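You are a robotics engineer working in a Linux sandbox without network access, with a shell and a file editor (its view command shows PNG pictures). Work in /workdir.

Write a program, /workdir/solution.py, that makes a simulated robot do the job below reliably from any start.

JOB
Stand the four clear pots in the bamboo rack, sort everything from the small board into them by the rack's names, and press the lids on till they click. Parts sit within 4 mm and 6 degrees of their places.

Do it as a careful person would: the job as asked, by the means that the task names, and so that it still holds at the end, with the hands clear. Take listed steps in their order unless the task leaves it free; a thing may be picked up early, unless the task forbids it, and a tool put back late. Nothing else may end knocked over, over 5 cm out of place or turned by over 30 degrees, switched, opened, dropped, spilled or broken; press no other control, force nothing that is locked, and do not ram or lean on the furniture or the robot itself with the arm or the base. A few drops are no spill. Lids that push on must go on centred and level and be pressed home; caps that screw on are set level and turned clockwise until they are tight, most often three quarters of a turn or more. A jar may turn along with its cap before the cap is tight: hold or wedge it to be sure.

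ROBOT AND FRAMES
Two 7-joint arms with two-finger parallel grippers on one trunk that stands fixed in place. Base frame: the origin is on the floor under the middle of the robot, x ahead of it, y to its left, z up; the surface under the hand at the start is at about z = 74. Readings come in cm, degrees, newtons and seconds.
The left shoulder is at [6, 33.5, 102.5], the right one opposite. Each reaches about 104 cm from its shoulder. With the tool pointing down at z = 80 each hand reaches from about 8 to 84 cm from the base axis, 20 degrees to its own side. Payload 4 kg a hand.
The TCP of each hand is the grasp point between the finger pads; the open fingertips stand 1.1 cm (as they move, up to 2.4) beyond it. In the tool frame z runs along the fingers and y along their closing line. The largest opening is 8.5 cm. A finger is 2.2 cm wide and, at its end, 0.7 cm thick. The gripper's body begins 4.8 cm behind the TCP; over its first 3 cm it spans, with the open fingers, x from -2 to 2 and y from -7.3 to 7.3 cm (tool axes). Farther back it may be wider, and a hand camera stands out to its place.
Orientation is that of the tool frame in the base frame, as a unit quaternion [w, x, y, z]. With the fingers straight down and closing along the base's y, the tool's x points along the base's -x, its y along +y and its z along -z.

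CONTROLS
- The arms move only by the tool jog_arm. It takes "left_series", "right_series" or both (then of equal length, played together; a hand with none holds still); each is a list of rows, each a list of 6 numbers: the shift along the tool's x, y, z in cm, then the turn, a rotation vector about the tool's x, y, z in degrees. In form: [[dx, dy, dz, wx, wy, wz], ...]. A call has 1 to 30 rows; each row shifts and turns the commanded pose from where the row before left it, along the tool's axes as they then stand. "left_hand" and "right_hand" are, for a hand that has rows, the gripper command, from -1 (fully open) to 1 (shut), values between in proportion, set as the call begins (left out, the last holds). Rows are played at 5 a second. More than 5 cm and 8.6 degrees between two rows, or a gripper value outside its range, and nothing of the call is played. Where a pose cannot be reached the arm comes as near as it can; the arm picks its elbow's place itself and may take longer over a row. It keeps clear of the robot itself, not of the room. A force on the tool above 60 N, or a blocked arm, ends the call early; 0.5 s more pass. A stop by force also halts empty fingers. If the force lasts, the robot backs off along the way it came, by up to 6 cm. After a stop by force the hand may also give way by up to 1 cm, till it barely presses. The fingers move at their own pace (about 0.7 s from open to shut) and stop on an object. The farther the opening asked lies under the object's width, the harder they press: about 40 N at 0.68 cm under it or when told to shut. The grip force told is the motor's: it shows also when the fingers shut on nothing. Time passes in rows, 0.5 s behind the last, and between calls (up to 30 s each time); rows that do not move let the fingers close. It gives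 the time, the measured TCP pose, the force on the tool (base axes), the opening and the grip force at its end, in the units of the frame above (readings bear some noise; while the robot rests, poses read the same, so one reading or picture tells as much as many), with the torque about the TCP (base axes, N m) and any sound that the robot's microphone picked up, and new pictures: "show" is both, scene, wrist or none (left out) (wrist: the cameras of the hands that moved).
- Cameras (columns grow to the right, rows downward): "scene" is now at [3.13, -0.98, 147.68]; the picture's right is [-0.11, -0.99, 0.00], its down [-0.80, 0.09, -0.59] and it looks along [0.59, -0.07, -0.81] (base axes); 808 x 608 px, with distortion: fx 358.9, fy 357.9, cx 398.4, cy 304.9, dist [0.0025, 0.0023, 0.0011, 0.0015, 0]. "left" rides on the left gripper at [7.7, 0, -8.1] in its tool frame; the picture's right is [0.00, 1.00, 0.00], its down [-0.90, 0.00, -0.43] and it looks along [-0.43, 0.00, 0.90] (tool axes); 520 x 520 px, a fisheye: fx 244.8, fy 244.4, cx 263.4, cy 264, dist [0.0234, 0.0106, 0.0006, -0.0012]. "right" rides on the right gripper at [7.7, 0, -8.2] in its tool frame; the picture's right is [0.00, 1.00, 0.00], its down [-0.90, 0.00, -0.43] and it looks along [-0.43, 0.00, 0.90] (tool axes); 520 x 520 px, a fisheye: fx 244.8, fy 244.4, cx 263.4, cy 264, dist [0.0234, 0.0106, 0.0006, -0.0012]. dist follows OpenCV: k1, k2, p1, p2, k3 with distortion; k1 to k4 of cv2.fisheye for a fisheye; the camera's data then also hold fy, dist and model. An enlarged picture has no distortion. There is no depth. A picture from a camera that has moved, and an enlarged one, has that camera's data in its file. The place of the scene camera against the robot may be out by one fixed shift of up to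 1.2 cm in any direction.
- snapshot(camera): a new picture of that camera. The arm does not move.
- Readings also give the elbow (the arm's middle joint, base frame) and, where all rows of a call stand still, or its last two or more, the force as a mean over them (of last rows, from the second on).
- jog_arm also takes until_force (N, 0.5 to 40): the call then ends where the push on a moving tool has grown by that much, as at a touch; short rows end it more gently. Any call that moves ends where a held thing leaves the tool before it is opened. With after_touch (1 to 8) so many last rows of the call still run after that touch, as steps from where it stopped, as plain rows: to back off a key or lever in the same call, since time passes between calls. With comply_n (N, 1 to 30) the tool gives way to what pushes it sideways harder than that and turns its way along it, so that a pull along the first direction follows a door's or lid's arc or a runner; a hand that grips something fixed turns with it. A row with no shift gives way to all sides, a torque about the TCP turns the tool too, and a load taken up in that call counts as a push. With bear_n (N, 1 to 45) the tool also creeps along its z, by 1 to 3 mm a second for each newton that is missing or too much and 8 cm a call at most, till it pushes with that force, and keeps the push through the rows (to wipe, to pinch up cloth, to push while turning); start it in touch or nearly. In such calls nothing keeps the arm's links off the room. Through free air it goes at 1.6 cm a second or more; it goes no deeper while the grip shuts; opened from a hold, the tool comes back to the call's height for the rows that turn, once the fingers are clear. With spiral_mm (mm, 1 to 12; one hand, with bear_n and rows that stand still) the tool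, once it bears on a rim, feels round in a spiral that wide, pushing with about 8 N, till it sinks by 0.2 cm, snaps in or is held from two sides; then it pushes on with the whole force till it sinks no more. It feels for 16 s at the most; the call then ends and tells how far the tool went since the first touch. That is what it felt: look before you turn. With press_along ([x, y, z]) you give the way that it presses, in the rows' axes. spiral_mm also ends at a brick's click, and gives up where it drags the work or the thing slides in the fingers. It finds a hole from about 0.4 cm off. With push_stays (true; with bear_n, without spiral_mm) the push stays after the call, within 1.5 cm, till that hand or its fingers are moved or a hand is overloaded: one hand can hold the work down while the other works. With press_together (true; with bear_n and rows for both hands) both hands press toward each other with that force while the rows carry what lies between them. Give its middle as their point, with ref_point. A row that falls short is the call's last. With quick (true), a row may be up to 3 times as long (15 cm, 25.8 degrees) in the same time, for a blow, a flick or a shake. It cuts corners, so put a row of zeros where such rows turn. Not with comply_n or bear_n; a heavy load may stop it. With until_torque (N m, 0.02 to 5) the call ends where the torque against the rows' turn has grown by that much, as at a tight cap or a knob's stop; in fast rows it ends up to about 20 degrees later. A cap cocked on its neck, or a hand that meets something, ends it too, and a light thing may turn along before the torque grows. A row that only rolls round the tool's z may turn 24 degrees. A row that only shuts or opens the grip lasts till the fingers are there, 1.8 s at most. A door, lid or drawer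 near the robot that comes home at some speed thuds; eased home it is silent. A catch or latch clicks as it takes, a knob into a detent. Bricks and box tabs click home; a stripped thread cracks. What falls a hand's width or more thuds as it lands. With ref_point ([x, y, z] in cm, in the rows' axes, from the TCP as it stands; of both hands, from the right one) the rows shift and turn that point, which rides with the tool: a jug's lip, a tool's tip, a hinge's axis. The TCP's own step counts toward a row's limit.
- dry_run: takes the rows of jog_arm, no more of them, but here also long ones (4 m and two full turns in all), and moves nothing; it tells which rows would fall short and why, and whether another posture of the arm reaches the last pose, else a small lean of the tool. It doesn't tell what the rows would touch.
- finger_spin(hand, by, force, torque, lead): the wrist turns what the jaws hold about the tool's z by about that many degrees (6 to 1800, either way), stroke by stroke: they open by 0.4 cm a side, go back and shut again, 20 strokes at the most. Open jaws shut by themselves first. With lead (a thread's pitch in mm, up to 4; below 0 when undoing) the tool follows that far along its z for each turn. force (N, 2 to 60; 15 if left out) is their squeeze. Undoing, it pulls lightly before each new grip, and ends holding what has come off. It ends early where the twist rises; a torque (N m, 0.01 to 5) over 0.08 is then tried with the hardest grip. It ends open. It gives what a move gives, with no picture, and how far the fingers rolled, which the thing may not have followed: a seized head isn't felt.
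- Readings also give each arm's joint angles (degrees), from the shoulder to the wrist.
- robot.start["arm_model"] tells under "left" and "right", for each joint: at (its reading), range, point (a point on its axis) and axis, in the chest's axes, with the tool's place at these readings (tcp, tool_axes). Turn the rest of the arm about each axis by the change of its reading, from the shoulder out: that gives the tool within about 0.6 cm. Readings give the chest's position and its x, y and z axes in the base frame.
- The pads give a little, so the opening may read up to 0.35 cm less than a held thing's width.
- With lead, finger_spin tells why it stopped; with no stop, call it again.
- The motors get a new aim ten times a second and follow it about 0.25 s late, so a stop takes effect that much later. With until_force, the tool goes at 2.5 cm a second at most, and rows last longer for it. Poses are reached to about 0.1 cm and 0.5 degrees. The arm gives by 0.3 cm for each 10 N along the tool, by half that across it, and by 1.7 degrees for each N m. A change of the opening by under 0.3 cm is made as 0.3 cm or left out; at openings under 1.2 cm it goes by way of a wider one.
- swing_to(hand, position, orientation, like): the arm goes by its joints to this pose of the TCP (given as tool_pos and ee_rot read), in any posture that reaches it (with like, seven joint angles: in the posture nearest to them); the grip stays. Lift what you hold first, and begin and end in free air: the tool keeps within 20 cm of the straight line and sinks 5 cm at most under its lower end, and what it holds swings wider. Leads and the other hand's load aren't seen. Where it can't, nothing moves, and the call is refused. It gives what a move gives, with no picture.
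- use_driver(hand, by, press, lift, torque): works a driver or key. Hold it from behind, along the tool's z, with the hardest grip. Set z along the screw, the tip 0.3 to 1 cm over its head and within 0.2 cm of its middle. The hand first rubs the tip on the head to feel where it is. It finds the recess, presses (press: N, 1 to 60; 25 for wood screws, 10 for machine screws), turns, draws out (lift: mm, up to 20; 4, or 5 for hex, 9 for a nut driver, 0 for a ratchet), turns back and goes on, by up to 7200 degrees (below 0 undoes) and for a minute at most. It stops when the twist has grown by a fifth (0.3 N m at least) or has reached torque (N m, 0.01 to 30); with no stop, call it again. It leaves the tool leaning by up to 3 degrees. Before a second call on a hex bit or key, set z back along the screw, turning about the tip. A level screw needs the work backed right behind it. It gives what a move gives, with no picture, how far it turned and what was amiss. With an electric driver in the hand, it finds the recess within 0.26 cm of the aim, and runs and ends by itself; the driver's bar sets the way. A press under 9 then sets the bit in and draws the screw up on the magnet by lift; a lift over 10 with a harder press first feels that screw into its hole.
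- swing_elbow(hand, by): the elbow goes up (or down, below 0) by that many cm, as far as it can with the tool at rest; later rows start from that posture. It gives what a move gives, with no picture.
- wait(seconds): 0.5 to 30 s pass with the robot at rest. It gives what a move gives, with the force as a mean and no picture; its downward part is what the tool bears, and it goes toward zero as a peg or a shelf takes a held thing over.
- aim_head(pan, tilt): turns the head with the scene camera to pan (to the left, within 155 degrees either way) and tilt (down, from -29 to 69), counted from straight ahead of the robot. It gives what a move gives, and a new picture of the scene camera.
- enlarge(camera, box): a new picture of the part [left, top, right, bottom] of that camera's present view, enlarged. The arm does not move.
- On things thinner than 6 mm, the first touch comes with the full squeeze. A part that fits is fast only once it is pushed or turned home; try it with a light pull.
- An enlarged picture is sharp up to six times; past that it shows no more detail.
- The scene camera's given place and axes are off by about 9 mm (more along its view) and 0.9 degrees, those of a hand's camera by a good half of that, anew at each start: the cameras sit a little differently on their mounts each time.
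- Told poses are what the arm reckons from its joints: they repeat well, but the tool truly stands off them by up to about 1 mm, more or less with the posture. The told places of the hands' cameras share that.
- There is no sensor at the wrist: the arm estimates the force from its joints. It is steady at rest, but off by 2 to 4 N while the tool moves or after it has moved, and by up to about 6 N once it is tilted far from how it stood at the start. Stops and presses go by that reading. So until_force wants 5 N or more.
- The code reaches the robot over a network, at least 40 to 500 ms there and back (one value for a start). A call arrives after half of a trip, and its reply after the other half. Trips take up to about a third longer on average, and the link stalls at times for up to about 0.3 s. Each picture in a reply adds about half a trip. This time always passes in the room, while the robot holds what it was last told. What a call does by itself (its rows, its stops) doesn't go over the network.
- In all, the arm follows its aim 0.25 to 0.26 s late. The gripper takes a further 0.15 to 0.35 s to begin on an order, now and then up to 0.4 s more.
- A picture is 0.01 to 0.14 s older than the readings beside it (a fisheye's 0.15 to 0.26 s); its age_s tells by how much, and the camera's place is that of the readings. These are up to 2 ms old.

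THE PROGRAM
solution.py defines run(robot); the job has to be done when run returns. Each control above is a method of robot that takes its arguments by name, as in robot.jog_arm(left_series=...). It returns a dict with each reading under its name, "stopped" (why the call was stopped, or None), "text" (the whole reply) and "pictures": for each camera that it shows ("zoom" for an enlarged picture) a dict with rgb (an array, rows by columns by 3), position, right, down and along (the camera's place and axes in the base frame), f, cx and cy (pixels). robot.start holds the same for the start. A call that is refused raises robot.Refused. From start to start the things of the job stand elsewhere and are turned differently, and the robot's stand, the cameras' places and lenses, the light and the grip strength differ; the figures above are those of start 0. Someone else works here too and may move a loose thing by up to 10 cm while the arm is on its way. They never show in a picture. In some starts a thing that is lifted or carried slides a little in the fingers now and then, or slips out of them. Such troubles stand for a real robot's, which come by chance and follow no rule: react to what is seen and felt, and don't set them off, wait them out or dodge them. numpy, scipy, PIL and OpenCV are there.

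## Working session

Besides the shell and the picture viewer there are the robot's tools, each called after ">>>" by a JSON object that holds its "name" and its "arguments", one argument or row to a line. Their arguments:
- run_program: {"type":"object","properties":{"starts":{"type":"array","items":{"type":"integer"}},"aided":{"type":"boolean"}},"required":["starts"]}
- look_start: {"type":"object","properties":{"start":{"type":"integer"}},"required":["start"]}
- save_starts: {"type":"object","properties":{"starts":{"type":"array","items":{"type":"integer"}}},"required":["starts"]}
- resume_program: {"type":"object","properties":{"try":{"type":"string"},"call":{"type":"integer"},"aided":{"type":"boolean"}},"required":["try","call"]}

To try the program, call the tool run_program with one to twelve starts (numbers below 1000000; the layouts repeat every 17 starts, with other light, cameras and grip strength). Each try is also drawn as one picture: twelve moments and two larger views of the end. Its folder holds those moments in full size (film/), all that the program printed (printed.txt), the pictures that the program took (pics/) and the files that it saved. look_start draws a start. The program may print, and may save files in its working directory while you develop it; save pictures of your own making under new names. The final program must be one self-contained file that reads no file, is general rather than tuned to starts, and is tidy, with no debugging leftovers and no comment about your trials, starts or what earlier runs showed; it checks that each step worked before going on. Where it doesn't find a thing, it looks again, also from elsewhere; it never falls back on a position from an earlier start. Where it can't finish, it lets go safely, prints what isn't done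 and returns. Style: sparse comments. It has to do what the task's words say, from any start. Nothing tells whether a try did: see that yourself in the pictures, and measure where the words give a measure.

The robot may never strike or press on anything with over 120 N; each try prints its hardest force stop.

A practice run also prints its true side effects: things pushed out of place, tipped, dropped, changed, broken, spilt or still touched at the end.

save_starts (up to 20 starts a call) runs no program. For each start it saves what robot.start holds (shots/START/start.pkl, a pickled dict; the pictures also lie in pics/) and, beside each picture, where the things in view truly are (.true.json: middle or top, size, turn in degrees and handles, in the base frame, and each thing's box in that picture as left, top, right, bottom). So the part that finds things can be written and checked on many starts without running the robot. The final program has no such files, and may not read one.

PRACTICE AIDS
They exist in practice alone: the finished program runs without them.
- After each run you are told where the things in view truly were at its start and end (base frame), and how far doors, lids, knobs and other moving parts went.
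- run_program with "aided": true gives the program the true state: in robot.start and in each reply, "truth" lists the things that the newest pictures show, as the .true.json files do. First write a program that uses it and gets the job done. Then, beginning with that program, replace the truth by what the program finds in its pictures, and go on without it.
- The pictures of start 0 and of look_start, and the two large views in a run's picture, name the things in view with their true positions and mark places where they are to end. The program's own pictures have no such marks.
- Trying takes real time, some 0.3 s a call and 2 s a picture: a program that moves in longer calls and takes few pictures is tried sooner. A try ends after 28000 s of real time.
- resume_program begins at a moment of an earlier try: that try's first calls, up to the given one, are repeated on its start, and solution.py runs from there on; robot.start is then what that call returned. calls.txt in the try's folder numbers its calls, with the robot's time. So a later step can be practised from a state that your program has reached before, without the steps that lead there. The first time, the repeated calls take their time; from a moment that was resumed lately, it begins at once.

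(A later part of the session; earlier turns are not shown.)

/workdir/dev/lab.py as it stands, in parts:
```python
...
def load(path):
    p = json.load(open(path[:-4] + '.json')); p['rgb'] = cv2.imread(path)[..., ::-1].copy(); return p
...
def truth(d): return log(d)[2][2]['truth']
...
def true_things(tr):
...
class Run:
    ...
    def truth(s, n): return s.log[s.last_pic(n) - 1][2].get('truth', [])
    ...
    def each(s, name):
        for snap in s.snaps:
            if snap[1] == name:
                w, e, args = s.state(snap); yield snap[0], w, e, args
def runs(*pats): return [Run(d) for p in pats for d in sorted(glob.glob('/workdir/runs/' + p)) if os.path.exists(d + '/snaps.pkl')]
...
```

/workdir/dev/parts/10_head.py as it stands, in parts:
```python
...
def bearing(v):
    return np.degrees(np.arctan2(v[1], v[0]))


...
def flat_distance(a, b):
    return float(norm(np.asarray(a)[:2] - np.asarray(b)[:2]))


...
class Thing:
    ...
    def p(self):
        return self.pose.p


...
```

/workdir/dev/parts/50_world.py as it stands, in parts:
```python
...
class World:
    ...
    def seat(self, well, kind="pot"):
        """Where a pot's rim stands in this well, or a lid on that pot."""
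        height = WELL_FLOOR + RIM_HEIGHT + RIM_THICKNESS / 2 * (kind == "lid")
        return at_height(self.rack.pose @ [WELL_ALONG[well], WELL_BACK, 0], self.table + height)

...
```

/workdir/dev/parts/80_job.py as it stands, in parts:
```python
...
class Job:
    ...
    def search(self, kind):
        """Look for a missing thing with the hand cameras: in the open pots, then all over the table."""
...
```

>>> {"name": "run_program", "arguments": {
  "starts": [17,18,20,21,22,28],
  "aided": true
}}

```text
start 17: the program ran to its end; ended at 785 s after 300 calls; force stops 0; side effects: none; picture: runs/018_start17/film.png
truly, at the start (base frame, cm): bamboo prep rack middle [60.9, -12.9, 75.0], turned -80.0 degrees; prep pot middle [42.0, 6.4, 76.7], turned -80.0 degrees; prep pot middle [44.5, -7.8, 76.7], turned -178.0 degrees; prep pot middle [43.0, -19.6, 76.7], turned 93.0 degrees; prep pot middle [40.0, -31.6, 76.7], turned 3.0 degrees; small peeled onion middle [64.5, 30.3, 75.6], turned 104.0 degrees; small peeled onion middle [43.8, 37.2, 75.6], turned 28.0 degrees; small peeled onion middle [60.0, 9.9, 75.5], turned 70.0 degrees; small jalapeno middle [57.0, 35.8, 75.1], turned -157.0 degrees; small jalapeno middle [54.0, 22.7, 76.4], turned 123.0 degrees; thyme bunch middle [38.4, 29.8, 74.9], turned -142.0 degrees; scallion bunch middle [39.8, 19.2, 76.4], turned -26.0 degrees; prep pot lid middle [45.3, -45.3, 75.6], turned -107.0 degrees; prep pot lid middle [61.9, -44.3, 75.6], turned 74.0 degrees; prep pot lid middle [76.1, -45.3, 75.6], turned 167.0 degrees; prep pot lid middle [85.2, 21.9, 75.6], turned -103.0 degrees
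truly, at the end (base frame, cm): bamboo prep rack middle [61.2, -12.7, 75.0], turned -81.0 degrees; prep pot middle [60.0, 2.5, 77.3], turned -111.0 degrees; prep pot middle [61.7, -7.5, 77.3], turned 172.0 degrees; prep pot middle [63.3, -17.6, 77.3], turned 92.0 degrees; prep pot middle [65.0, -27.7, 77.3], turned -37.0 degrees; small peeled onion middle [59.0, 1.1, 76.6], turned -48.0 degrees; small jalapeno middle [60.5, -7.9, 76.1], turned 76.0 degrees; small jalapeno middle [62.8, -8.0, 76.0], turned 42.0 degrees; thyme bunch middle [63.5, -17.2, 75.9], turned 45.0 degrees; scallion bunch middle [64.9, -27.3, 76.0], turned 31.0 degrees; prep pot lid middle [61.7, -7.5, 81.1], turned -128.0 degrees; prep pot lid middle [63.3, -17.6, 81.1], turned 74.0 degrees; prep pot lid middle [65.0, -27.7, 81.1], turned -116.0 degrees; prep pot lid middle [60.0, 2.5, 81.1], turned -168.0 degrees; white pizza box lid flap middle [54.8, 42.4, 74.1], turned to 0.0 degrees (shut 90.0, open 0.0); white pizza box lid middle [54.8, 53.5, 74.1], turned to 0.0 degrees (shut 90.0, open 0.0)
truly, parts that move: white pizza box lid flap turns from 90 (shut) to 0 (open) degrees: 0 at the start, 0 to 0 on the way, 0 at the end; white pizza box lid turns from 90 (shut) to 0 (open) degrees: 0 at the start, 0 to 0 on the way, 0 at the end
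Setback: the onion does not show in its pot.
The pots stand in the rack, filled and closed.
calls 300 t=783.5 real 868s cpu 203s

start 18: the program ran to its end; ended at 590 s after 278 calls; force stops 0; side effects: none; picture: runs/018_start18/film.png
truly, at the start (base frame, cm): bamboo prep rack middle [65.5, -5.8, 75.0], turned -90.0 degrees; prep pot middle [50.8, 9.6, 76.7], turned -91.0 degrees; prep pot middle [50.8, -2.2, 76.7], turned -94.0 degrees; prep pot middle [48.7, -14.0, 76.7], turned -89.0 degrees; prep pot middle [47.0, -26.3, 76.7], turned -96.0 degrees; small peeled onion middle [63.7, 43.2, 75.6], turned 97.0 degrees; small peeled onion middle [68.1, 28.3, 75.6], turned 58.0 degrees; small peeled onion middle [75.3, 20.8, 75.6], turned -78.0 degrees; small jalapeno middle [54.6, 42.8, 75.0], turned -39.0 degrees; small jalapeno middle [55.4, 23.4, 76.4], turned 37.0 degrees; thyme bunch middle [68.0, 36.3, 74.9], turned 23.0 degrees; scallion bunch middle [48.7, 23.5, 76.4], turned -128.0 degrees; prep pot lid middle [48.2, -39.7, 75.6], turned -117.0 degrees; prep pot lid middle [63.1, -40.3, 75.6], turned -97.0 degrees; prep pot lid middle [85.9, -38.1, 75.6], turned 98.0 degrees; prep pot lid middle [88.5, 30.1, 75.6], turned 171.0 degrees
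truly, at the end (base frame, cm): bamboo prep rack middle [65.7, -5.7, 75.0], turned -90.0 degrees; prep pot middle [67.0, 9.6, 77.3], turned -58.0 degrees; prep pot middle [66.9, -0.5, 77.3], turned -114.0 degrees; prep pot middle [66.8, -10.7, 77.3], turned -118.0 degrees; prep pot middle [66.8, -20.9, 77.3], turned -109.0 degrees; small peeled onion middle [65.2, 11.1, 76.6], turned -170.0 degrees; small peeled onion middle [67.1, 8.4, 76.7], turned -9.0 degrees; small jalapeno middle [66.2, -1.0, 76.0], turned -113.0 degrees; small jalapeno middle [67.6, -0.6, 75.9], turned 70.0 degrees; thyme bunch middle [66.4, -10.4, 75.9], turned -46.0 degrees; scallion bunch middle [66.9, -21.1, 76.0], turned -134.0 degrees; prep pot lid middle [66.8, -10.7, 81.1], turned -48.0 degrees; prep pot lid middle [66.8, -20.9, 81.1], turned -147.0 degrees; prep pot lid middle [66.9, -0.5, 81.1], turned 179.0 degrees; prep pot lid middle [67.0, 9.6, 81.1], turned 101.0 degrees; white pizza box lid flap middle [59.8, 47.4, 74.1], turned to 0.0 degrees (shut 90.0, open 0.0)
truly, parts that move: white pizza box lid flap turns from 90 (shut) to 0 (open) degrees: 0 at the start, 0 to 0 on the way, 0 at the end; white pizza box right lid wing turns from 90 (shut) to 0 (open) degrees: 0 at the start, 0 to 0 on the way, 0 at the end
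The pots stand in the rack, filled and closed.
calls 278 t=589.9 real 659s cpu 132s

start 20: the program ran to its end; ended at 636 s after 291 calls; force stops 0; side effects: none; picture: runs/018_start20/film.png
truly, at the start (base frame, cm): bamboo prep rack middle [66.7, -5.9, 75.0], turned -92.0 degrees; prep pot middle [47.8, 12.9, 76.7], turned -100.0 degrees; prep pot middle [50.1, -0.7, 76.7], turned -164.0 degrees; prep pot middle [49.4, -14.3, 76.7], turned -87.0 degrees; prep pot middle [49.1, -26.0, 76.7], turned -88.0 degrees; small peeled onion middle [52.4, 43.1, 75.6], turned 109.0 degrees; small peeled onion middle [75.8, 36.8, 75.6], turned -18.0 degrees; small peeled onion middle [67.8, 27.1, 75.6], turned 135.0 degrees; small jalapeno middle [44.4, 39.0, 76.4], turned -95.0 degrees; small jalapeno middle [55.5, 26.9, 76.4], turned 43.0 degrees; thyme bunch middle [68.2, 36.2, 74.9], turned -79.0 degrees; scallion bunch middle [46.2, 28.1, 76.4], turned 54.0 degrees; prep pot lid middle [47.0, -39.7, 75.6], turned 126.0 degrees; prep pot lid middle [65.1, -39.3, 75.6], turned -88.0 degrees; prep pot lid middle [84.6, -33.6, 75.6], turned -95.0 degrees; prep pot lid middle [81.9, 25.6, 75.6], turned 130.0 degrees
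truly, at the end (base frame, cm): bamboo prep rack middle [66.9, -5.9, 75.0], turned -92.0 degrees; prep pot middle [68.6, 9.3, 77.3], turned -79.0 degrees; prep pot middle [68.4, -0.8, 77.3], turned 176.0 degrees; prep pot middle [68.0, -10.9, 77.3], turned -118.0 degrees; prep pot middle [67.7, -21.2, 77.3], turned -98.0 degrees; small peeled onion middle [67.3, 10.6, 76.6], turned -25.0 degrees; small peeled onion middle [67.9, 7.3, 76.6], turned -8.0 degrees; small jalapeno middle [66.5, -0.6, 76.1], turned -124.0 degrees; small jalapeno middle [70.3, 0.2, 76.1], turned 116.0 degrees; thyme bunch middle [67.3, -10.9, 75.9], turned -76.0 degrees; scallion bunch middle [67.9, -21.4, 76.0], turned 46.0 degrees; prep pot lid middle [67.7, -21.2, 81.1], turned 86.0 degrees; prep pot lid middle [68.0, -10.9, 81.1], turned -8.0 degrees; prep pot lid middle [68.4, -0.8, 81.1], turned -44.0 degrees; prep pot lid middle [68.6, 9.3, 81.1], turned 70.0 degrees; white pizza box lid flap middle [59.8, 47.4, 74.1], turned to 0.0 degrees (shut 90.0, open 0.0)
truly, parts that move: white pizza box lid flap turns from 90 (shut) to 0 (open) degrees: 0 at the start, 0 to 0 on the way, 0 at the end
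Setback: the fingers did not get hold of the jalapeno.
The pots stand in the rack, filled and closed.
calls 291 t=635.5 real 710s cpu 141s

start 21: the program ran to its end; ended at 671 s after 289 calls; force stops 0; side effects: none; picture: runs/018_start21/film.png
truly, at the start (base frame, cm): bamboo prep rack middle [55.3, -15.8, 75.0], turned -102.0 degrees; prep pot middle [38.2, 1.2, 76.7], turned -91.0 degrees; prep pot middle [37.3, -10.1, 76.7], turned -84.0 degrees; prep pot middle [37.8, -22.1, 76.7], turned -87.0 degrees; prep pot middle [37.3, -38.5, 76.7], turned -85.0 degrees; small peeled onion middle [54.1, 30.4, 75.6], turned 85.0 degrees; small peeled onion middle [70.0, 23.1, 75.6], turned -110.0 degrees; small peeled onion middle [61.9, 24.2, 75.6], turned 171.0 degrees; small jalapeno middle [53.0, 18.0, 76.4], turned -33.0 degrees; small jalapeno middle [44.0, 10.5, 76.4], turned 87.0 degrees; thyme bunch middle [36.0, 26.2, 76.3], turned 114.0 degrees; scallion bunch middle [33.1, 11.6, 75.2], turned -112.0 degrees; prep pot lid middle [38.8, -52.5, 75.6], turned 75.0 degrees; prep pot lid middle [51.5, -45.8, 75.6], turned -87.0 degrees; prep pot lid middle [64.7, -48.6, 75.6], turned -170.0 degrees; prep pot lid middle [74.0, 13.4, 75.6], turned 174.0 degrees
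truly, at the end (base frame, cm): bamboo prep rack middle [55.3, -15.8, 75.0], turned -102.0 degrees; prep pot middle [59.7, -1.1, 77.3], turned -122.0 degrees; prep pot middle [57.5, -10.9, 77.3], turned -95.0 degrees; prep pot middle [55.4, -20.8, 77.3], turned -98.0 degrees; prep pot middle [53.2, -30.9, 77.3], turned -84.0 degrees; small peeled onion middle [57.5, -1.2, 76.6], turned 149.0 degrees; small peeled onion middle [60.0, -3.3, 76.6], turned -37.0 degrees; small jalapeno middle [55.4, -10.4, 75.7], turned 97.0 degrees; small jalapeno middle [58.7, -10.9, 76.0], turned 56.0 degrees; thyme bunch middle [55.7, -20.3, 75.9], turned 30.0 degrees; scallion bunch middle [53.6, -30.1, 76.2], turned -142.0 degrees; prep pot lid middle [53.2, -30.9, 81.1], turned 84.0 degrees; prep pot lid middle [57.5, -10.9, 81.1], turned -117.0 degrees; prep pot lid middle [55.4, -20.8, 81.1], turned -180.0 degrees; prep pot lid middle [59.7, -1.1, 81.1], turned 124.0 degrees; white pizza box lid middle [49.8, 48.5, 74.1], turned to 0.0 degrees (shut 90.0, open 0.0)
truly, parts that move: white pizza box lid turns from 90 (shut) to 0 (open) degrees: 0 at the start, 0 to 0 on the way, 0 at the end; white pizza box lid flap turns from 90 (shut) to 0 (open) degrees: 0 at the start, 0 to 0 on the way, 0 at the end
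The pots stand in the rack, filled and closed.
calls 289 t=670.0 real 768s cpu 187s

start 22: the program ran to its end; ended at 622 s after 288 calls; force stops 0; side effects: none; picture: runs/018_start22/film.png
truly, at the start (base frame, cm): bamboo prep rack middle [58.0, -4.5, 75.0], turned -92.0 degrees; prep pot middle [41.9, 10.9, 76.7], turned -94.0 degrees; prep pot middle [42.1, -1.2, 76.7], turned -83.0 degrees; prep pot middle [42.5, -12.9, 76.7], turned -91.0 degrees; prep pot middle [40.3, -28.5, 76.7], turned 97.0 degrees; small peeled onion middle [78.3, 21.7, 75.6], turned -36.0 degrees; small peeled onion middle [68.9, 15.6, 75.6], turned -92.0 degrees; small peeled onion middle [56.4, 25.9, 77.0], turned 138.0 degrees; small jalapeno middle [60.5, 44.6, 75.0], turned -63.0 degrees; small jalapeno middle [46.6, 22.6, 76.4], turned 35.0 degrees; thyme bunch middle [35.5, 33.7, 74.9], turned 28.0 degrees; scallion bunch middle [36.5, 23.2, 75.8], turned -43.0 degrees; prep pot lid middle [41.7, -42.4, 75.6], turned -139.0 degrees; prep pot lid middle [55.9, -38.5, 75.6], turned 72.0 degrees; prep pot lid middle [71.2, -43.1, 75.6], turned -35.0 degrees; prep pot lid middle [77.5, 33.5, 75.6], turned 151.0 degrees
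truly, at the end (base frame, cm): bamboo prep rack middle [58.1, -4.5, 75.0], turned -92.0 degrees; prep pot middle [59.9, 10.7, 77.3], turned -63.0 degrees; prep pot middle [59.6, 0.7, 77.3], turned -114.0 degrees; prep pot middle [59.1, -9.5, 77.3], turned -104.0 degrees; prep pot middle [58.5, -19.6, 77.3], turned 86.0 degrees; small peeled onion middle [61.4, 9.0, 76.6], turned -4.0 degrees; small peeled onion middle [57.8, 9.8, 76.6], turned -93.0 degrees; small jalapeno middle [58.2, 1.0, 76.0], turned -146.0 degrees; small jalapeno middle [60.3, 0.5, 75.8], turned 58.0 degrees; thyme bunch middle [59.4, -9.4, 75.9], turned 46.0 degrees; scallion bunch middle [58.5, -18.8, 76.0], turned -135.0 degrees; prep pot lid middle [58.5, -19.6, 81.1], turned -148.0 degrees; prep pot lid middle [59.6, 0.7, 81.1], turned 12.0 degrees; prep pot lid middle [59.1, -9.5, 81.1], turned -66.0 degrees; prep pot lid middle [59.9, 10.7, 81.1], turned -169.0 degrees; white pizza box lid flap middle [54.7, 47.2, 74.2], turned to -0.0 degrees (shut 90.0, open 0.0)
truly, parts that move: white pizza box lid flap turns from 90 (shut) to 0 (open) degrees: -0 at the start, -0 to -0 on the way, -0 at the end; white pizza box lid turns from 90 (shut) to 0 (open) degrees: 0 at the start, 0 to 0 on the way, 0 at the end
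Setback: the onion does not show in its pot.
The pots stand in the rack, filled and closed.
calls 288 t=621.9 real 746s cpu 169s

start 28: the program ran to its end; ended at 798 s after 306 calls; force stops 0; side effects: none; picture: runs/018_start28/film.png
truly, at the start (base frame, cm): bamboo prep rack middle [57.6, -12.7, 75.0], turned -92.0 degrees; prep pot middle [43.5, 6.2, 76.7], turned -90.0 degrees; prep pot middle [42.2, -6.8, 76.7], turned -88.0 degrees; prep pot middle [43.5, -18.2, 76.7], turned -90.0 degrees; prep pot middle [40.9, -30.0, 76.7], turned -23.0 degrees; small peeled onion middle [66.1, 36.0, 75.6], turned -51.0 degrees; small peeled onion middle [59.2, 30.8, 77.0], turned -16.0 degrees; small peeled onion middle [69.3, 6.2, 75.6], turned 93.0 degrees; small jalapeno middle [54.8, 37.9, 74.8], turned -115.0 degrees; small jalapeno middle [54.2, 11.4, 75.1], turned -45.0 degrees; thyme bunch middle [43.3, 35.5, 75.5], turned 14.0 degrees; scallion bunch middle [42.9, 18.1, 76.4], turned -128.0 degrees; prep pot lid middle [42.2, -45.8, 75.6], turned 121.0 degrees; prep pot lid middle [55.6, -42.2, 75.6], turned -85.0 degrees; prep pot lid middle [69.0, -44.0, 75.6], turned -38.0 degrees; prep pot lid middle [70.3, 18.3, 75.6], turned -129.0 degrees
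truly, at the end (base frame, cm): bamboo prep rack middle [57.7, -12.7, 75.0], turned -92.0 degrees; prep pot middle [59.4, 2.6, 77.3], turned -123.0 degrees; prep pot middle [59.1, -7.5, 77.3], turned -97.0 degrees; prep pot middle [58.6, -17.8, 77.3], turned -99.0 degrees; prep pot middle [58.3, -27.8, 77.3], turned -23.0 degrees; small peeled onion middle [57.7, 3.5, 76.6], turned 9.0 degrees; small peeled onion middle [60.0, 0.9, 76.6], turned 40.0 degrees; small jalapeno middle [58.5, -6.8, 75.9], turned -57.0 degrees; small jalapeno middle [60.6, -7.8, 76.1], turned 59.0 degrees; thyme bunch middle [58.6, -18.1, 75.9], turned 76.0 degrees; scallion bunch middle [58.5, -27.3, 76.0], turned -150.0 degrees; prep pot lid middle [58.3, -27.8, 81.1], turned 142.0 degrees; prep pot lid middle [59.1, -7.5, 81.1], turned -105.0 degrees; prep pot lid middle [58.6, -17.8, 81.1], turned -48.0 degrees; prep pot lid middle [59.4, 2.6, 81.1], turned -119.0 degrees; white pizza box lid flap middle [54.9, 42.3, 74.2], turned to -0.0 degrees (shut 90.0, open 0.0)
truly, parts that move: white pizza box lid flap turns from 90 (shut) to 0 (open) degrees: -0 at the start, -0 to -0 on the way, -0 at the end; white pizza box lid turns from 90 (shut) to 0 (open) degrees: 0 at the start, 0 to 0 on the way, 0 at the end
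Setback: the jalapeno slipped out of the fingers.
The pots stand in the rack, filled and closed.
calls 306 t=796.2 real 868s cpu 205s
```

```bash
cd /workdir/dev; cat > sumr.py <<'EOF'
from lab import *
import re
for r in runs(*sys.argv[1:]):
    N=open(r.d+'/notes.txt').read().split('\n')
    print('==',r.name,len(r.log),'calls')
    ins=[(n,w) for n,w,e,a in r.each('inspect') if a[0]==0]
    if ins and r.truth(ins[-1][0]):
        n,w=ins[-1]; s=w.seat(0)
        print('  onions',[f'r{flat_distance(u.p,s):.1f}/{bearing(u.p-s):.0f}/z{u.p[2]}' for u in true_things(r.truth(n)) if u.kind=='onion'])
    presses=[]; 
    for n,k,x in r.log:
        if 'bear_n' in k: presses.append(f"{k['bear_n']}{'s' if 'spiral_mm' in k else ''}{'!' if x and x.get('heard') else ''}")
    lid=[re.search(r'-> (\S+)',l).group(1) for i,l in enumerate(N) if ' feel ' in l and i and 'find_seat' in N[i-1] and 'load(lid' in N[i-1]]
    pot=[re.search(r'-> (\S+)',l).group(1) for i,l in enumerate(N) if ' feel ' in l and i and 'find_seat' in N[i-1] and 'load(pot' in N[i-1]]
    pc=[re.search(r'-> (\S+)',l).group(1) for i,l in enumerate(N) if ' feel ' in l and i and 'find_seat' in N[i-1] and not re.search('load.(pot|lid)',N[i-1])]
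    print('  presses',' '.join(presses),'| lid',' '.join(lid),'| pot',' '.join(pot),'| pieces',' '.join(pc))
    for l in N:
        if ('SETBACK' in l and ' do ' in l) or 'REACH' in l or ('HEARD' in l and 'snap' not in l) or ('STOPPED' in l and 'row 3' not in l and 'it sank' not in l): print('  ',l[:170])
EOF
python sumr.py '018*'
```

```text
== 018s17 300 calls
  onions ['r2.3/101/z76.6', 'r2.1/-110/z76.7', 'r2.6/-15/z76.5']
  presses 20 32! 20 32! 20 32! 20 32! | lid 0.41 0.40 0.42 0.38 | pot 0.58 0.54 0.58 0.64 | pieces 0.12 -0.01 0.13 -0.04 -0.04 -0.01 0.03
   [105] do (onion, 0) SETBACK the onion does not show in its pot
== 018s18 278 calls
  onions ['r1.7/166/z76.6', 'r2.2/41/z76.6', 'r2.5/-91/z76.7']
  presses 20 32! 20! 20 32! 20! | lid 0.35 0.33 0.35 0.36 | pot 0.49 0.59 0.57 0.55 | pieces -0.13 -0.12 0.03 0.02 0.03 0.04 -0.14
== 018s20 291 calls
  onions ['r1.6/130/z76.6', 'r2.1/-101/z76.6', 'r2.4/19/z76.6']
  presses 20! 20 32! 20 32! 20 32! | lid 0.37 0.34 0.38 0.39 | pot 0.43 0.56 0.56 0.47 | pieces -0.09 0.05 -0.02 -0.05 -0.01 0.00 -0.12
   [148] do (jalapeno, 1) SETBACK the fingers did not get hold of the jalapeno
== 018s21 289 calls
  onions ['r1.7/151/z76.6', 'r1.8/-60/z76.6', 'r2.5/50/z76.6']
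  presses 20 32! 20! 20! 20! | lid 0.40 0.39 0.40 0.41 | pot 0.56 0.55 0.53 0.56 | pieces -0.13 -0.09 0.06 -0.06 -0.03 0.03 -0.12
== 018s22 288 calls
  onions ['r2.1/50/z76.7', 'r2.4/-43/z76.6', 'r2.0/-155/z76.6']
  presses 20 32! 20 32! 20 32! 20! | lid 0.41 0.36 0.41 0.42 | pot 0.50 0.51 0.55 0.57 | pieces 0.03 -0.02 -0.03 -0.07 0.05 -0.04 -0.03
   [109] do (onion, 0) SETBACK the onion does not show in its pot
== 018s28 306 calls
  onions ['r1.9/148/z76.7', 'r1.7/-67/z76.6', 'r2.4/51/z76.6']
  presses 20 32! 20 32! 20 32! 20 32! | lid 0.42 0.41 0.44 0.40 | pot 0.45 0.49 0.61 0.58 | pieces 0.06 -0.05 -0.01 -0.04 -0.06 -0.01 -0.01
   [157] do (jalapeno, 1) SETBACK the jalapeno slipped out of the fingers
```

```bash
cd /workdir/dev; ls; wc -l parts/*.py; cat parts/10_head.py parts/20_camera.py parts/30_fit.py
```

```text
base.py
build.sh
cal.pkl
cam.py
devwrap.py
e1.py
e2.py
e3.py
e4.py
edit.py
greens.pkl
kin_test.py
lab.py
m0.png
m1.png
mont.py
o1.txt
o2.txt
oracle.py
parts
sumr.py
t1.py
t10.py
t11.py
t12.py
t13.py
t14.py
t15.py
t16.py
t16b.py
t17.py
t18.py
t19.py
t2.py
t20.py
t21.py
t22.py
t23.py
t24.py
t25.py
t26.py
t27.py
t28.py
t29.py
t3.py
t4.py
t5.py
t6.py
t7.py
t8.py
t9.py
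t9a.txt
t9b.txt
tr.pkl
  178 parts/10_head.py
  160 parts/20_camera.py
  176 parts/30_fit.py
  222 parts/40_find.py
  159 parts/50_world.py
  209 parts/60_arm.py
  205 parts/70_plan.py
  140 parts/75_eyes.py
  289 parts/80_job.py
 1738 total
"""Stand four pots in the rack, sort the vegetables into them by name, and press the lids on.

Lengths are in cm and angles in degrees, in the robot's base frame unless said otherwise.
"""
from collections import Counter
from contextlib import suppress
from dataclasses import dataclass, field, replace
from itertools import product

import cv2
import numpy as np
from numpy.linalg import norm
from scipy import ndimage, optimize

DEBUG = False
HANDS = ("left", "right")
SIDE = {"left": 1, "right": -1}
UP = np.array([0.0, 0.0, 1.0])
FINGERS_DOWN = np.diag([-1.0, 1.0, -1.0])
FULL_OPENING = 8.5
STILL = [0.0] * 6
WRIST, LINK_RADIUS, JOINT_MARGIN = 31.0, 6.8, 15.0
HOME = {"left": ((50, 46, 112), 50, [-25, 21, -12, 68, 4, 92, 143]),
        "right": ((54, -34, 113), -45, [12, 24, 23, 62, -9, 96, 143])}
WAY_HOME = {"left": (50, 44, 112), "right": (50, -22, 110)}
WIDE_BERTH = 0.8
TRIES = 4
HOVER = 7.0
FISHEYE_EDGE = 1.15
TABLE_GUESS = 74.0
WORK_AREA = (26.0, 98.0), (-62.0, 54.0)

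RACK_HALF, RACK_HEIGHT = (21.0, 6.6), 2.0
WELL_ALONG, WELL_BACK = (-15.3, -5.1, 5.1, 15.3), 1.1
WELLS = range(len(WELL_ALONG))
WELL_RADIUS, WELL_BEVEL, WELL_FLOOR = 4.42, 0.2, 0.6
STRIP_HALF, STRIP_MIDDLE = (20.45, 1.03), -5.07
BOARD_HALF, BOARD_HEIGHT = (10.7, 9.7), 1.4
RIM_RADIUS, RIM_HEIGHT, RIM_THICKNESS = 4.37, 5.3, 0.3
FOOT_RADIUS, POT_FLOOR = 4.2, 0.4
LID_RADIUS, LID_THICKNESS, PLUG_DEPTH = 4.7, 0.35, 0.6
KNOB_RADIUS, KNOB_TOP = 1.2, 2.7
SHEET_HALF, SHEET_HEIGHT, SHEET_LEAN, SHEET_DEPTH = 21.0, 30.0, 15.0, 22.0

WANTED = {"onion": 3, "jalapeno": 2, "thyme": 1, "scallion": 1}
EXPECTED = {"pot": len(WELLS), "lid": len(WELLS), **WANTED}
HALF_SIZE = {"onion": (1.65, 1.65, 1.6), "jalapeno": (3.0, 1.0, 1.0),
             "thyme": (3.0, 1.2, 0.9), "scallion": (2.85, 1.5, 1.05)}


class Setback(Exception):
    """A step did not work out; look again and choose anew."""


# ---------------------------------------------------------------- geometry

def unit(v):
    return v / np.maximum(norm(v, axis=-1, keepdims=True), 1e-9)


def turn(rotation_vector):
    return cv2.Rodrigues(np.radians(np.asarray(rotation_vector, float)))[0]


def turn_vector(rotation):
    return np.degrees(cv2.Rodrigues(np.ascontiguousarray(rotation))[0].ravel())


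def about_z(angle):
    return turn([0, 0, angle])


def heading(angle):
    return np.array([np.cos(np.radians(angle)), np.sin(np.radians(angle)), 0.0])


def bearing(v):
    return np.degrees(np.arctan2(v[1], v[0]))


def wrap(angle, span=360):
    return (angle + span / 2) % span - span / 2


def angle_between(a, b):
    return np.degrees(np.arccos(np.clip(unit(a) @ unit(b), -1, 1)))


def align(a, b):
    """The smallest rotation that takes direction a to direction b."""
    return turn(unit(np.cross(a, b)) * angle_between(a, b))


def at_height(p, z):
    return np.array([p[0], p[1], z])


def flat_distance(a, b):
    return float(norm(np.asarray(a)[:2] - np.asarray(b)[:2]))


def ring(count):
    a = np.linspace(0, 2 * np.pi, count, endpoint=False)
    return np.c_[np.cos(a), np.sin(a), np.zeros(count)]


@dataclass
class Pose:
    p: np.ndarray
    R: np.ndarray = field(default_factory=lambda: np.eye(3))

    def __matmul__(self, other):
        if isinstance(other, Pose):
            return Pose(self.p + self.R @ other.p, self.R @ other.R)
        return self.p + np.asarray(other, float) @ self.R.T

    def inverse(self):
        return Pose(-self.R.T @ self.p, self.R.T)

    def shifted(self, by):
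        return Pose(self.p + by, self.R)

    def raised_to(self, z):
        return Pose(at_height(self.p, max(z, self.p[2])), self.R)

    def nudged(self, x):
        """Shifted by x[:3] and turned by x[3:], both in the outer frame."""
        return Pose(self.p + x[:3], turn(x[3:6]) @ self.R)

    @property
    def axis(self):
        return self.R[:, 2]

    @property
    def tilt(self):
        return angle_between(self.axis, UP)


def hand_turn(yaw, roll=0, pitch=0):
    """Fingers down, then leant: pitch is about the closing line, roll tilts that line."""
    return about_z(yaw) @ turn([roll, pitch, 0]) @ FINGERS_DOWN


def yaw_and_lean(R):
    upright = align(R[:, 2], -UP) @ R
    yaw = bearing(-upright[:, 0])
    return yaw, turn_vector(about_z(-yaw) @ R @ FINGERS_DOWN)[:2]


def to_quaternion(R):
    v = np.radians(turn_vector(R))
    return [float(np.cos(norm(v) / 2))] + (unit(v) * np.sin(norm(v) / 2)).tolist()


def from_quaternion(q):
    v = np.array(q[1:], float)
    return turn(unit(v) * np.degrees(2 * np.arctan2(norm(v), q[0])))


@dataclass(eq=False)
class Thing:
    """Origins: a pot's rim, a lid's seating face, the top of the rack or board, a piece's middle."""
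    kind: str
    pose: Pose
    parts: tuple = ()

    @property
    def p(self):
        return self.pose.p


def near(thing, other):
    return thing.kind == other.kind and flat_distance(thing.p, other.p) < (1.8 if thing.kind in WANTED else 4.0)


def fingertip(width):
    """How far the fingertips stand beyond the TCP at this opening."""
    return np.sqrt(5.75 ** 2 - (3.7 - (FULL_OPENING - width) / 2) ** 2) - 3.3


# ---------------------------------------------------------------- pictures

@dataclass
class Mount:
    """What is learnt about one camera: how it really sits, and its colour cast."""
    error: np.ndarray = field(default_factory=lambda: np.zeros(6))
    gain: np.ndarray = None


class View:
    """A picture with its geometry. Colours are scaled so that the table reads about (1, 1, 1)."""

    def __init__(self, picture, mount, table, tool=None):
        self.mount, self.tool = mount, tool
        self.told = Pose(np.array(picture["position"], float),
                         np.array([picture[name] for name in ("right", "down", "along")], float).T)
        self.focal = np.array([picture["f"], picture.get("fy", picture["f"])], float)
        self.centre = np.array([picture["cx"], picture["cy"]], float)
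        self.fisheye = picture.get("model") == "fisheye"
        self.dist = picture.get("dist")
        self.rgb = np.asarray(picture["rgb"], np.float32)
        self.valid = np.float32(picture.get("covered", np.ones(self.rgb.shape[:2])))
        if self.fisheye:
            pixels = np.indices(self.valid.shape)[::-1].transpose(1, 2, 0)
            self.valid[norm((pixels - self.centre) / self.focal, axis=2) > FISHEYE_EDGE] = 0
        if mount.gain is None:
            mount.gain = 1 / commonest_colour(self.sample(Chart(WORK_AREA, table, 1.0).points))
        burnt = picture.get("burnt", self.rgb[..., 0] > 248)
        self.rgb = self.rgb * mount.gain
        red, green, blue = np.moveaxis(self.rgb, -1, 0)
        red[burnt] = np.maximum(red, 1.4 * green - 0.4 * np.minimum(blue, green))[burnt]

    @property
    def pose(self):
        return self.told @ Pose(self.mount.error[:3], turn(self.mount.error[3:]))

    def bend(self, angle):
        return angle * (1 + sum(k * angle ** (2 * i + 2) for i, k in enumerate(self.dist)))

    def project(self, points):
        local = self.pose.inverse() @ points
        flat, depth = local[..., :2], local[..., 2:]
        if self.fisheye:
            off_axis = np.maximum(norm(flat, axis=-1, keepdims=True), 1e-9)
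            angle = np.minimum(np.arctan2(off_axis, depth), 1.6)
            return self.centre + self.focal * flat / off_axis * self.bend(angle)
        return self.centre + self.focal * flat / np.maximum(depth, 1e-3)

    def rays(self, pixels):
        flat = (np.asarray(pixels, float) - self.centre) / self.focal
        depth = np.ones(flat.shape[:-1] + (1,))
        if self.fisheye:
            angle = bent = np.maximum(norm(flat, axis=-1, keepdims=True), 1e-9)
            for _ in range(4):
                angle = angle * bent / self.bend(angle)
            flat, depth = flat / bent * np.sin(angle), np.cos(angle)
        return unit(np.concatenate([flat, depth], axis=-1)) @ self.pose.R.T

    def lookup(self, image, pixels):
        grid = pixels.astype(np.float32).reshape(-1, pixels.shape[-2], 2)
        values = cv2.remap(image, grid[..., 0], grid[..., 1], cv2.INTER_LINEAR)
        return values.reshape(pixels.shape[:-1] + image.shape[2:])

    def sample(self, points):
        return self.lookup(self.rgb, self.project(points))

    def shows(self, points):
        return self.lookup(self.valid, self.project(points)) > 0.99

    def onto(self, points, z):
        """Where the lines of sight through the points meet the level z."""
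        eye = self.pose.p
        points = np.asarray(points, float)
        return eye + (points - eye) * (z - eye[2]) / (points[..., 2:] - eye[2])

    def blank(self, points):
        outline = cv2.convexHull(self.project(points).round().astype(np.int32))
        cv2.fillConvexPoly(self.valid, outline, 0.0)

    def hide_gripper(self, width):
        """Ignore the part of a hand camera's picture that its own gripper fills."""
        inner, tip = width / 2, fingertip(width)
        finger = (-0.2, -0.3), (1.1, -0.3), (1.7, 0.7), (1.9, 4), (-0.2, 4)
        for side in (1, -1):
            self.blank(self.tool @ [(x, side * (inner + y), tip - z) for x in (-1.3, 1.3) for y, z in finger])
            self.blank(self.tool @ list(product([0], (side * inner, side * 9, side * 20), (-0.6, -8))))
        self.blank(self.tool @ list(product([0], (-8, 0, 8), (-3.6, -8))))


class Chart:
    """A level grid of points; rows run along x and columns along y."""

    def __init__(self, area, z, step):
        (x0, x1), (y0, y1) = area
        x, y = np.meshgrid(np.arange(x0, x1, step), np.arange(y0, y1, step), indexing="ij")
        self.points = np.dstack([x, y, np.full_like(x, z)])
        self.step, self.z = step, z

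    def at(self, row, column):
        return self.points[0, 0] + self.step * np.stack([row, column, np.zeros_like(row)], axis=-1)

    def cells(self, length):
        return max(1, round(length / self.step))


def around(p, reach):
    return (p[0] - reach, p[0] + reach), (p[1] - reach, p[1] + reach)


def stitch(tiles):
    """One evenly exposed picture from enlarged ones that share their camera's place."""
    f = tiles[0]["f"]
    corners = np.array([(np.array(corner) - [t["cx"], t["cy"]]) * f / t["f"] for t in tiles
                        for corner in ((0, 0), t["rgb"].shape[1::-1])])
    origin = corners.min(axis=0)
    width, height = np.ptp(corners, axis=0).astype(int)
    canvas, burnt = np.zeros((height, width, 3), np.float32), np.zeros((height, width), bool)
    for t in tiles:
        scale = f / t["f"]
        placing = np.c_[scale * np.eye(2), -origin - scale * np.array([t["cx"], t["cy"]])]
        layer = cv2.warpAffine(np.dstack([t["rgb"], np.ones(t["rgb"].shape[:2])]), placing, (width, height))
        rgb, covered = layer[..., :3], layer[..., 3] > 0.99
        shared = covered & (canvas.min(axis=2) > 30) & (rgb.min(axis=2) > 30)
        exposure = np.median(canvas[shared] / rgb[shared], axis=0) if shared.any() else 1.0
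        canvas[covered], burnt[covered] = rgb[covered] * exposure, rgb[covered, 0] > 248
    return dict(tiles[0], rgb=canvas, burnt=burnt, covered=canvas.any(axis=2), cx=-origin[0], cy=-origin[1])


def commonest_colour(rgb):
    colours = rgb[rgb.min(axis=-1) > 20]
    traits = np.log(colours) @ np.array([[1, 0, 0], [-1, -1, 0.15], [0, 1, 0]])
    trials = traits[::max(1, len(traits) // 300)]
    near = norm(trials[:, None] - traits, axis=2) < 0.04
    return np.median(colours[near[near.sum(axis=1).argmax()]], axis=0).astype(np.float32)


def blur(image, sigma):
    return cv2.GaussianBlur(image.astype(np.float32), (0, 0), sigma)


def disc(radius):
    return cv2.getStructuringElement(cv2.MORPH_ELLIPSE, (2 * radius + 1,) * 2)


def tidy(mask, close, cut):
    mask = cv2.morphologyEx(mask.astype(np.uint8), cv2.MORPH_CLOSE, disc(close))
    return cv2.morphologyEx(mask, cv2.MORPH_OPEN, disc(cut)) > 0


def blobs(mask):
    labels, count = ndimage.label(mask)
    return [labels == i + 1 for i in range(count)]


def peaks(score, least, spacing):
    rows, columns = np.nonzero((score >= least) & (score == ndimage.maximum_filter(score, 2 * spacing + 1)))
    order = np.argsort(-score[rows, columns])
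    return list(zip(rows[order], columns[order]))


# ---------------------------------------------------------------- fitting outlines to pictures

RIDGE, ANY_STEP = "ridge", "any step"
TRACE_STEP = 0.04


def rectangle(half, spacing):
    points, outward = [], []
    for axis, side in product((0, 1), (1, -1)):
        for t in np.linspace(0.5 - half[1 - axis], half[1 - axis] - 0.5, max(4, int(2 * half[1 - axis] / spacing))):
            outward.append(side * np.eye(3)[axis])
            points.append(outward[-1] * half[axis] + t * np.eye(3)[1 - axis])
    return np.array(points), np.array(outward)


def outlines(thing, eye):
    """Edges in a thing's own frame: points, outward and upward directions, and the change of colour outward."""
    def silhouette(points, outward, bottom, top):
        near = np.sum((eye - points) * outward, axis=1) > 0
        return points + np.where(near, bottom, top)[:, None] * UP, outward, UP

    kind = thing.kind
    if thing.parts:
        return outlines(Thing(kind, thing.pose), eye) + [(points + part.p, *rest) for part in thing.parts
                                                        for points, *rest in outlines(part, eye - part.p)]
    if kind == "pot":
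        return [(RIM_RADIUS * ring(90), ring(90), UP, RIDGE)]
    if kind == "foot":
        return [(FOOT_RADIUS * ring(90), ring(90), UP, (-0.2, 0, -1.6))]
    if kind == "well":
        return [(WELL_RADIUS * ring(48), ring(48), UP, (0.3, 0.3, 0))]
    if kind == "lid":
        return [(*silhouette(LID_RADIUS * ring(90), ring(90), 0, LID_THICKNESS), (0.7, -0.7, 0))]
    if kind == "board":
        return [(*silhouette(*rectangle(BOARD_HALF, 0.8), -BOARD_HEIGHT, 0), (-0.4, 0, 0.4))]
    if kind == "rack":
        strip, outward = rectangle(STRIP_HALF, 0.8)
        return [(strip + [0, STRIP_MIDDLE, 0], outward, UP, (0, 0, -0.4)),
                (*silhouette(*rectangle(RACK_HALF, 1.2), -RACK_HEIGHT, 0), (-0.4, 0, 0.4))]
    outward = ring(48) @ align(UP, eye).T
    return [(HALF_SIZE[kind][0] * outward, outward, unit(eye), ANY_STEP)]


def contrast(rgb, look):
    """How strongly the sought edge shows at each place of profiles that run across it."""
    level = ndimage.uniform_filter1d(rgb.mean(axis=2), 15, axis=1) + 0.1
    if look == RIDGE:
        smooth = ndimage.gaussian_filter1d(rgb, 1.5, axis=1)
        before, after = (np.maximum(smooth - np.roll(smooth, shift, axis=1), 0) for shift in (7, -7))
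        return np.sqrt(before * after).max(axis=2) / level
    slope = 5 * ndimage.gaussian_filter1d(rgb, 2, axis=1, order=1)
    return (norm(slope, axis=2) / 2 if look == ANY_STEP else slope @ np.array(look)) / level


class Trace:
    """The edges that a picture shows near a thing's outline, measured square to the lines of sight."""

    def __init__(self, view, thing, reach):
        eye, pose = view.pose.p, thing.pose
        self.offsets = TRACE_STEP * np.arange(-int(reach / TRACE_STEP) - 10, int(reach / TRACE_STEP) + 11)
        parts = []
        for local, outward, up, look in outlines(thing, pose.inverse() @ eye):
            points, tangent = pose @ local, np.cross(up, outward) @ pose.R.T
            across = unit(np.cross(tangent, eye - points))
            across *= np.sign(np.sum(across * (outward @ pose.R.T), axis=1))[:, None]
            grid = points[:, None] + self.offsets[:, None] * across[:, None]
            rgb = sum(view.sample(grid + t * tangent[:, None]) for t in (-0.1, 0, 0.1)) / 3
            shown = ndimage.minimum_filter1d(view.shows(grid), 15, axis=1, mode="constant")
            parts.append((local, across, contrast(rgb, look) * shown, shown[:, len(self.offsets) // 2]))
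        self.local, self.across, strength, self.shown = map(np.concatenate, zip(*parts))
        self.points = pose @ self.local
        self.grain = 0.02 + 0.4 * norm(self.points - eye, axis=1) / view.focal[0]
        before, after = np.roll(strength, 1, axis=1), np.roll(strength, -1, axis=1)
        peak = (strength > 0.03) & (strength > before) & (strength >= after) & (before != 0) & (after != 0)
        self.index, place = np.nonzero(peak)
        self.offset = self.offsets[place] + TRACE_STEP / 2 * (after - before)[peak] / (2 * strength - before - after)[peak]
        self.weight = np.tanh(strength[peak] / 0.15)
        self.support = np.zeros_like(strength)
        self.support[peak] = self.weight
        self.support = ndimage.grey_dilation(self.support, structure=-0.05 * np.arange(-4, 5)[None] ** 2)

    def score(self, shifts):
        place = np.clip(np.round((shifts - self.offsets[0]) / TRACE_STEP), 0, len(self.offsets) - 1).astype(int)
        return self.support[np.arange(len(self.points)), place].sum(axis=-1)

    def close(self, shifts=0.0):
        """Weights of the edges that lie on the outline, once it is shifted so."""
        miss = (self.offset - (shifts + np.zeros(len(self.points)))[self.index]) / self.grain[self.index]
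        return self.weight * np.clip(1 - (miss / 3) ** 2, 0, 1) ** 2


@dataclass
class Fit:
    pose: Pose
    support: float
    shown: float
    spread: np.ndarray


def fit(view, thing, slack, about=None):
    """Move a thing onto its outline in the picture. slack: how far it may be off, along and round about's axes."""
    slack = np.array(slack, float)
    about = about or Pose(thing.p)
    random, x, pose = np.random.default_rng(0), np.zeros(6), thing.pose
    size = norm(outlines(thing, UP)[0][0], axis=1).max()
    wide = min(2.0, 2 * (slack[:2].max() + slack[2] / 4 + np.radians(slack[3:].max()) * size))
    for reach in (wide, 0.4, 0.2):
        trace = Trace(view, replace(thing, pose=pose), reach)
        if len(trace.index) < 8:
            return Fit(thing.pose, 0.0, 0.0, slack)
        moves = np.c_[trace.across @ about.R, np.radians(np.cross(trace.points - about.p, trace.across) @ about.R)] * slack
        rows, wanted = moves[trace.index], trace.offset + (moves @ x)[trace.index]
        here = moves @ x
        if reach > 0.2:
            picks = random.choice(len(rows), (1500, max(3, np.count_nonzero(slack))), p=trace.weight / trace.weight.sum())
            a, b = rows[picks] / 0.06, wanted[picks, None] / 0.06
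            trials = np.vstack([x, np.linalg.solve(a.mT @ a + np.eye(6), a.mT @ b)[..., 0]])
            x = trials[np.argmax(trace.score(trials @ moves.T - here) - 0.4 * np.sum(trials ** 2, axis=1))]
        for _ in range(5):
            weighted = rows.T * trace.close(moves @ x - here) / trace.grain[trace.index] ** 2 / 4
            information = weighted @ rows + np.eye(6)
            x = np.linalg.solve(information, weighted @ wanted)
        pose = about @ Pose(x[:3] * slack[:3], turn(x[3:] * slack[3:])) @ about.inverse() @ thing.pose
    support = trace.score(moves @ x - here) / max(trace.shown.sum(), 0.25 * len(trace.shown))
    return Fit(pose, support, trace.shown.mean(), slack * np.sqrt(np.diag(np.linalg.inv(information))))


def fit_freely(view, thing, across, depth, tilt):
    """Fit with slack across the line of sight, and along it as a share of the distance."""
    sight = view.pose.p - thing.p
    return fit(view, thing, (across, across, depth * norm(sight), tilt, tilt, tilt), Pose(thing.p, align(UP, sight)))


def sliding(cm, degrees=0.0):
    return cm, cm, 0, 0, 0, degrees


def calibrate(views, things, mounts):
    """Find the cameras' mounting errors from several views of the same things. Returns the things' change of height."""
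    def place(x):
        for mount, error in zip(mounts.values(), x[1:].reshape(-1, 6)):
            mount.error = error
        return [t.pose.nudged(np.r_[d[:2], x[0], 0, 0, d[5]]) for t, d in zip(things, x[1:].reshape(-1, 6)[len(mounts):])]

    def misses(x):
        poses, cameras = place(x), {id(view): view.pose.inverse() for view in views}
        return np.concatenate([np.sum(planes * (cameras[id(view)] @ poses[i] @ local), axis=1)
                               for view, i, local, planes in sightings] + [x / prior])

    prior = np.concatenate([[0.15]] + [np.repeat((0.9, 0.7) if name == "scene" else 0.4, (3, 3) if name == "scene" else 6)
                                       for name in mounts] + [np.full(6 * len(things), 3.0)])
    x = np.concatenate([[0.0]] + [mount.error for mount in mounts.values()] + [np.zeros(6 * len(things))])
    for slack in (1.0, 0.2):
        sightings = []
        for view, (i, pose) in product(views, enumerate(place(x))):
            seen = fit(view, replace(things[i], pose=pose), (slack, slack, slack / 2, slack / 2, slack / 2, slack))
            if seen.support > 0.4 and seen.shown > 0.4:
                trace = Trace(view, replace(things[i], pose=seen.pose), 0.2)
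                weight = trace.close()
                index, offset = trace.index[weight > 0.1], trace.offset[weight > 0.1]
                sight = unit(trace.points[index] + offset[:, None] * trace.across[index] - view.pose.p)
                planes = trace.across[index] - sight * np.sum(sight * trace.across[index], axis=1)[:, None]
                scale = np.sqrt(weight[weight > 0.1]) / trace.grain[index] / 2
                sightings.append((view, i, trace.local[index], planes @ view.pose.R * scale[:, None]))
        slopes = optimize.approx_fprime(x, misses, 1e-4)
        for spread in (np.inf, np.inf, 8, 4, 2, 1, 1):
            miss = misses(x)
            trust = 1 / np.sqrt(1 + (miss / spread) ** 2)
            trust[-len(x):] = 1
            x = x - np.linalg.lstsq(slopes * trust[:, None], miss * trust)[0]
    quality = np.median(np.abs(misses(x)))
    for thing, pose in zip(things, place(x)):
        thing.pose = pose
    return x[0], quality, len(sightings)
```

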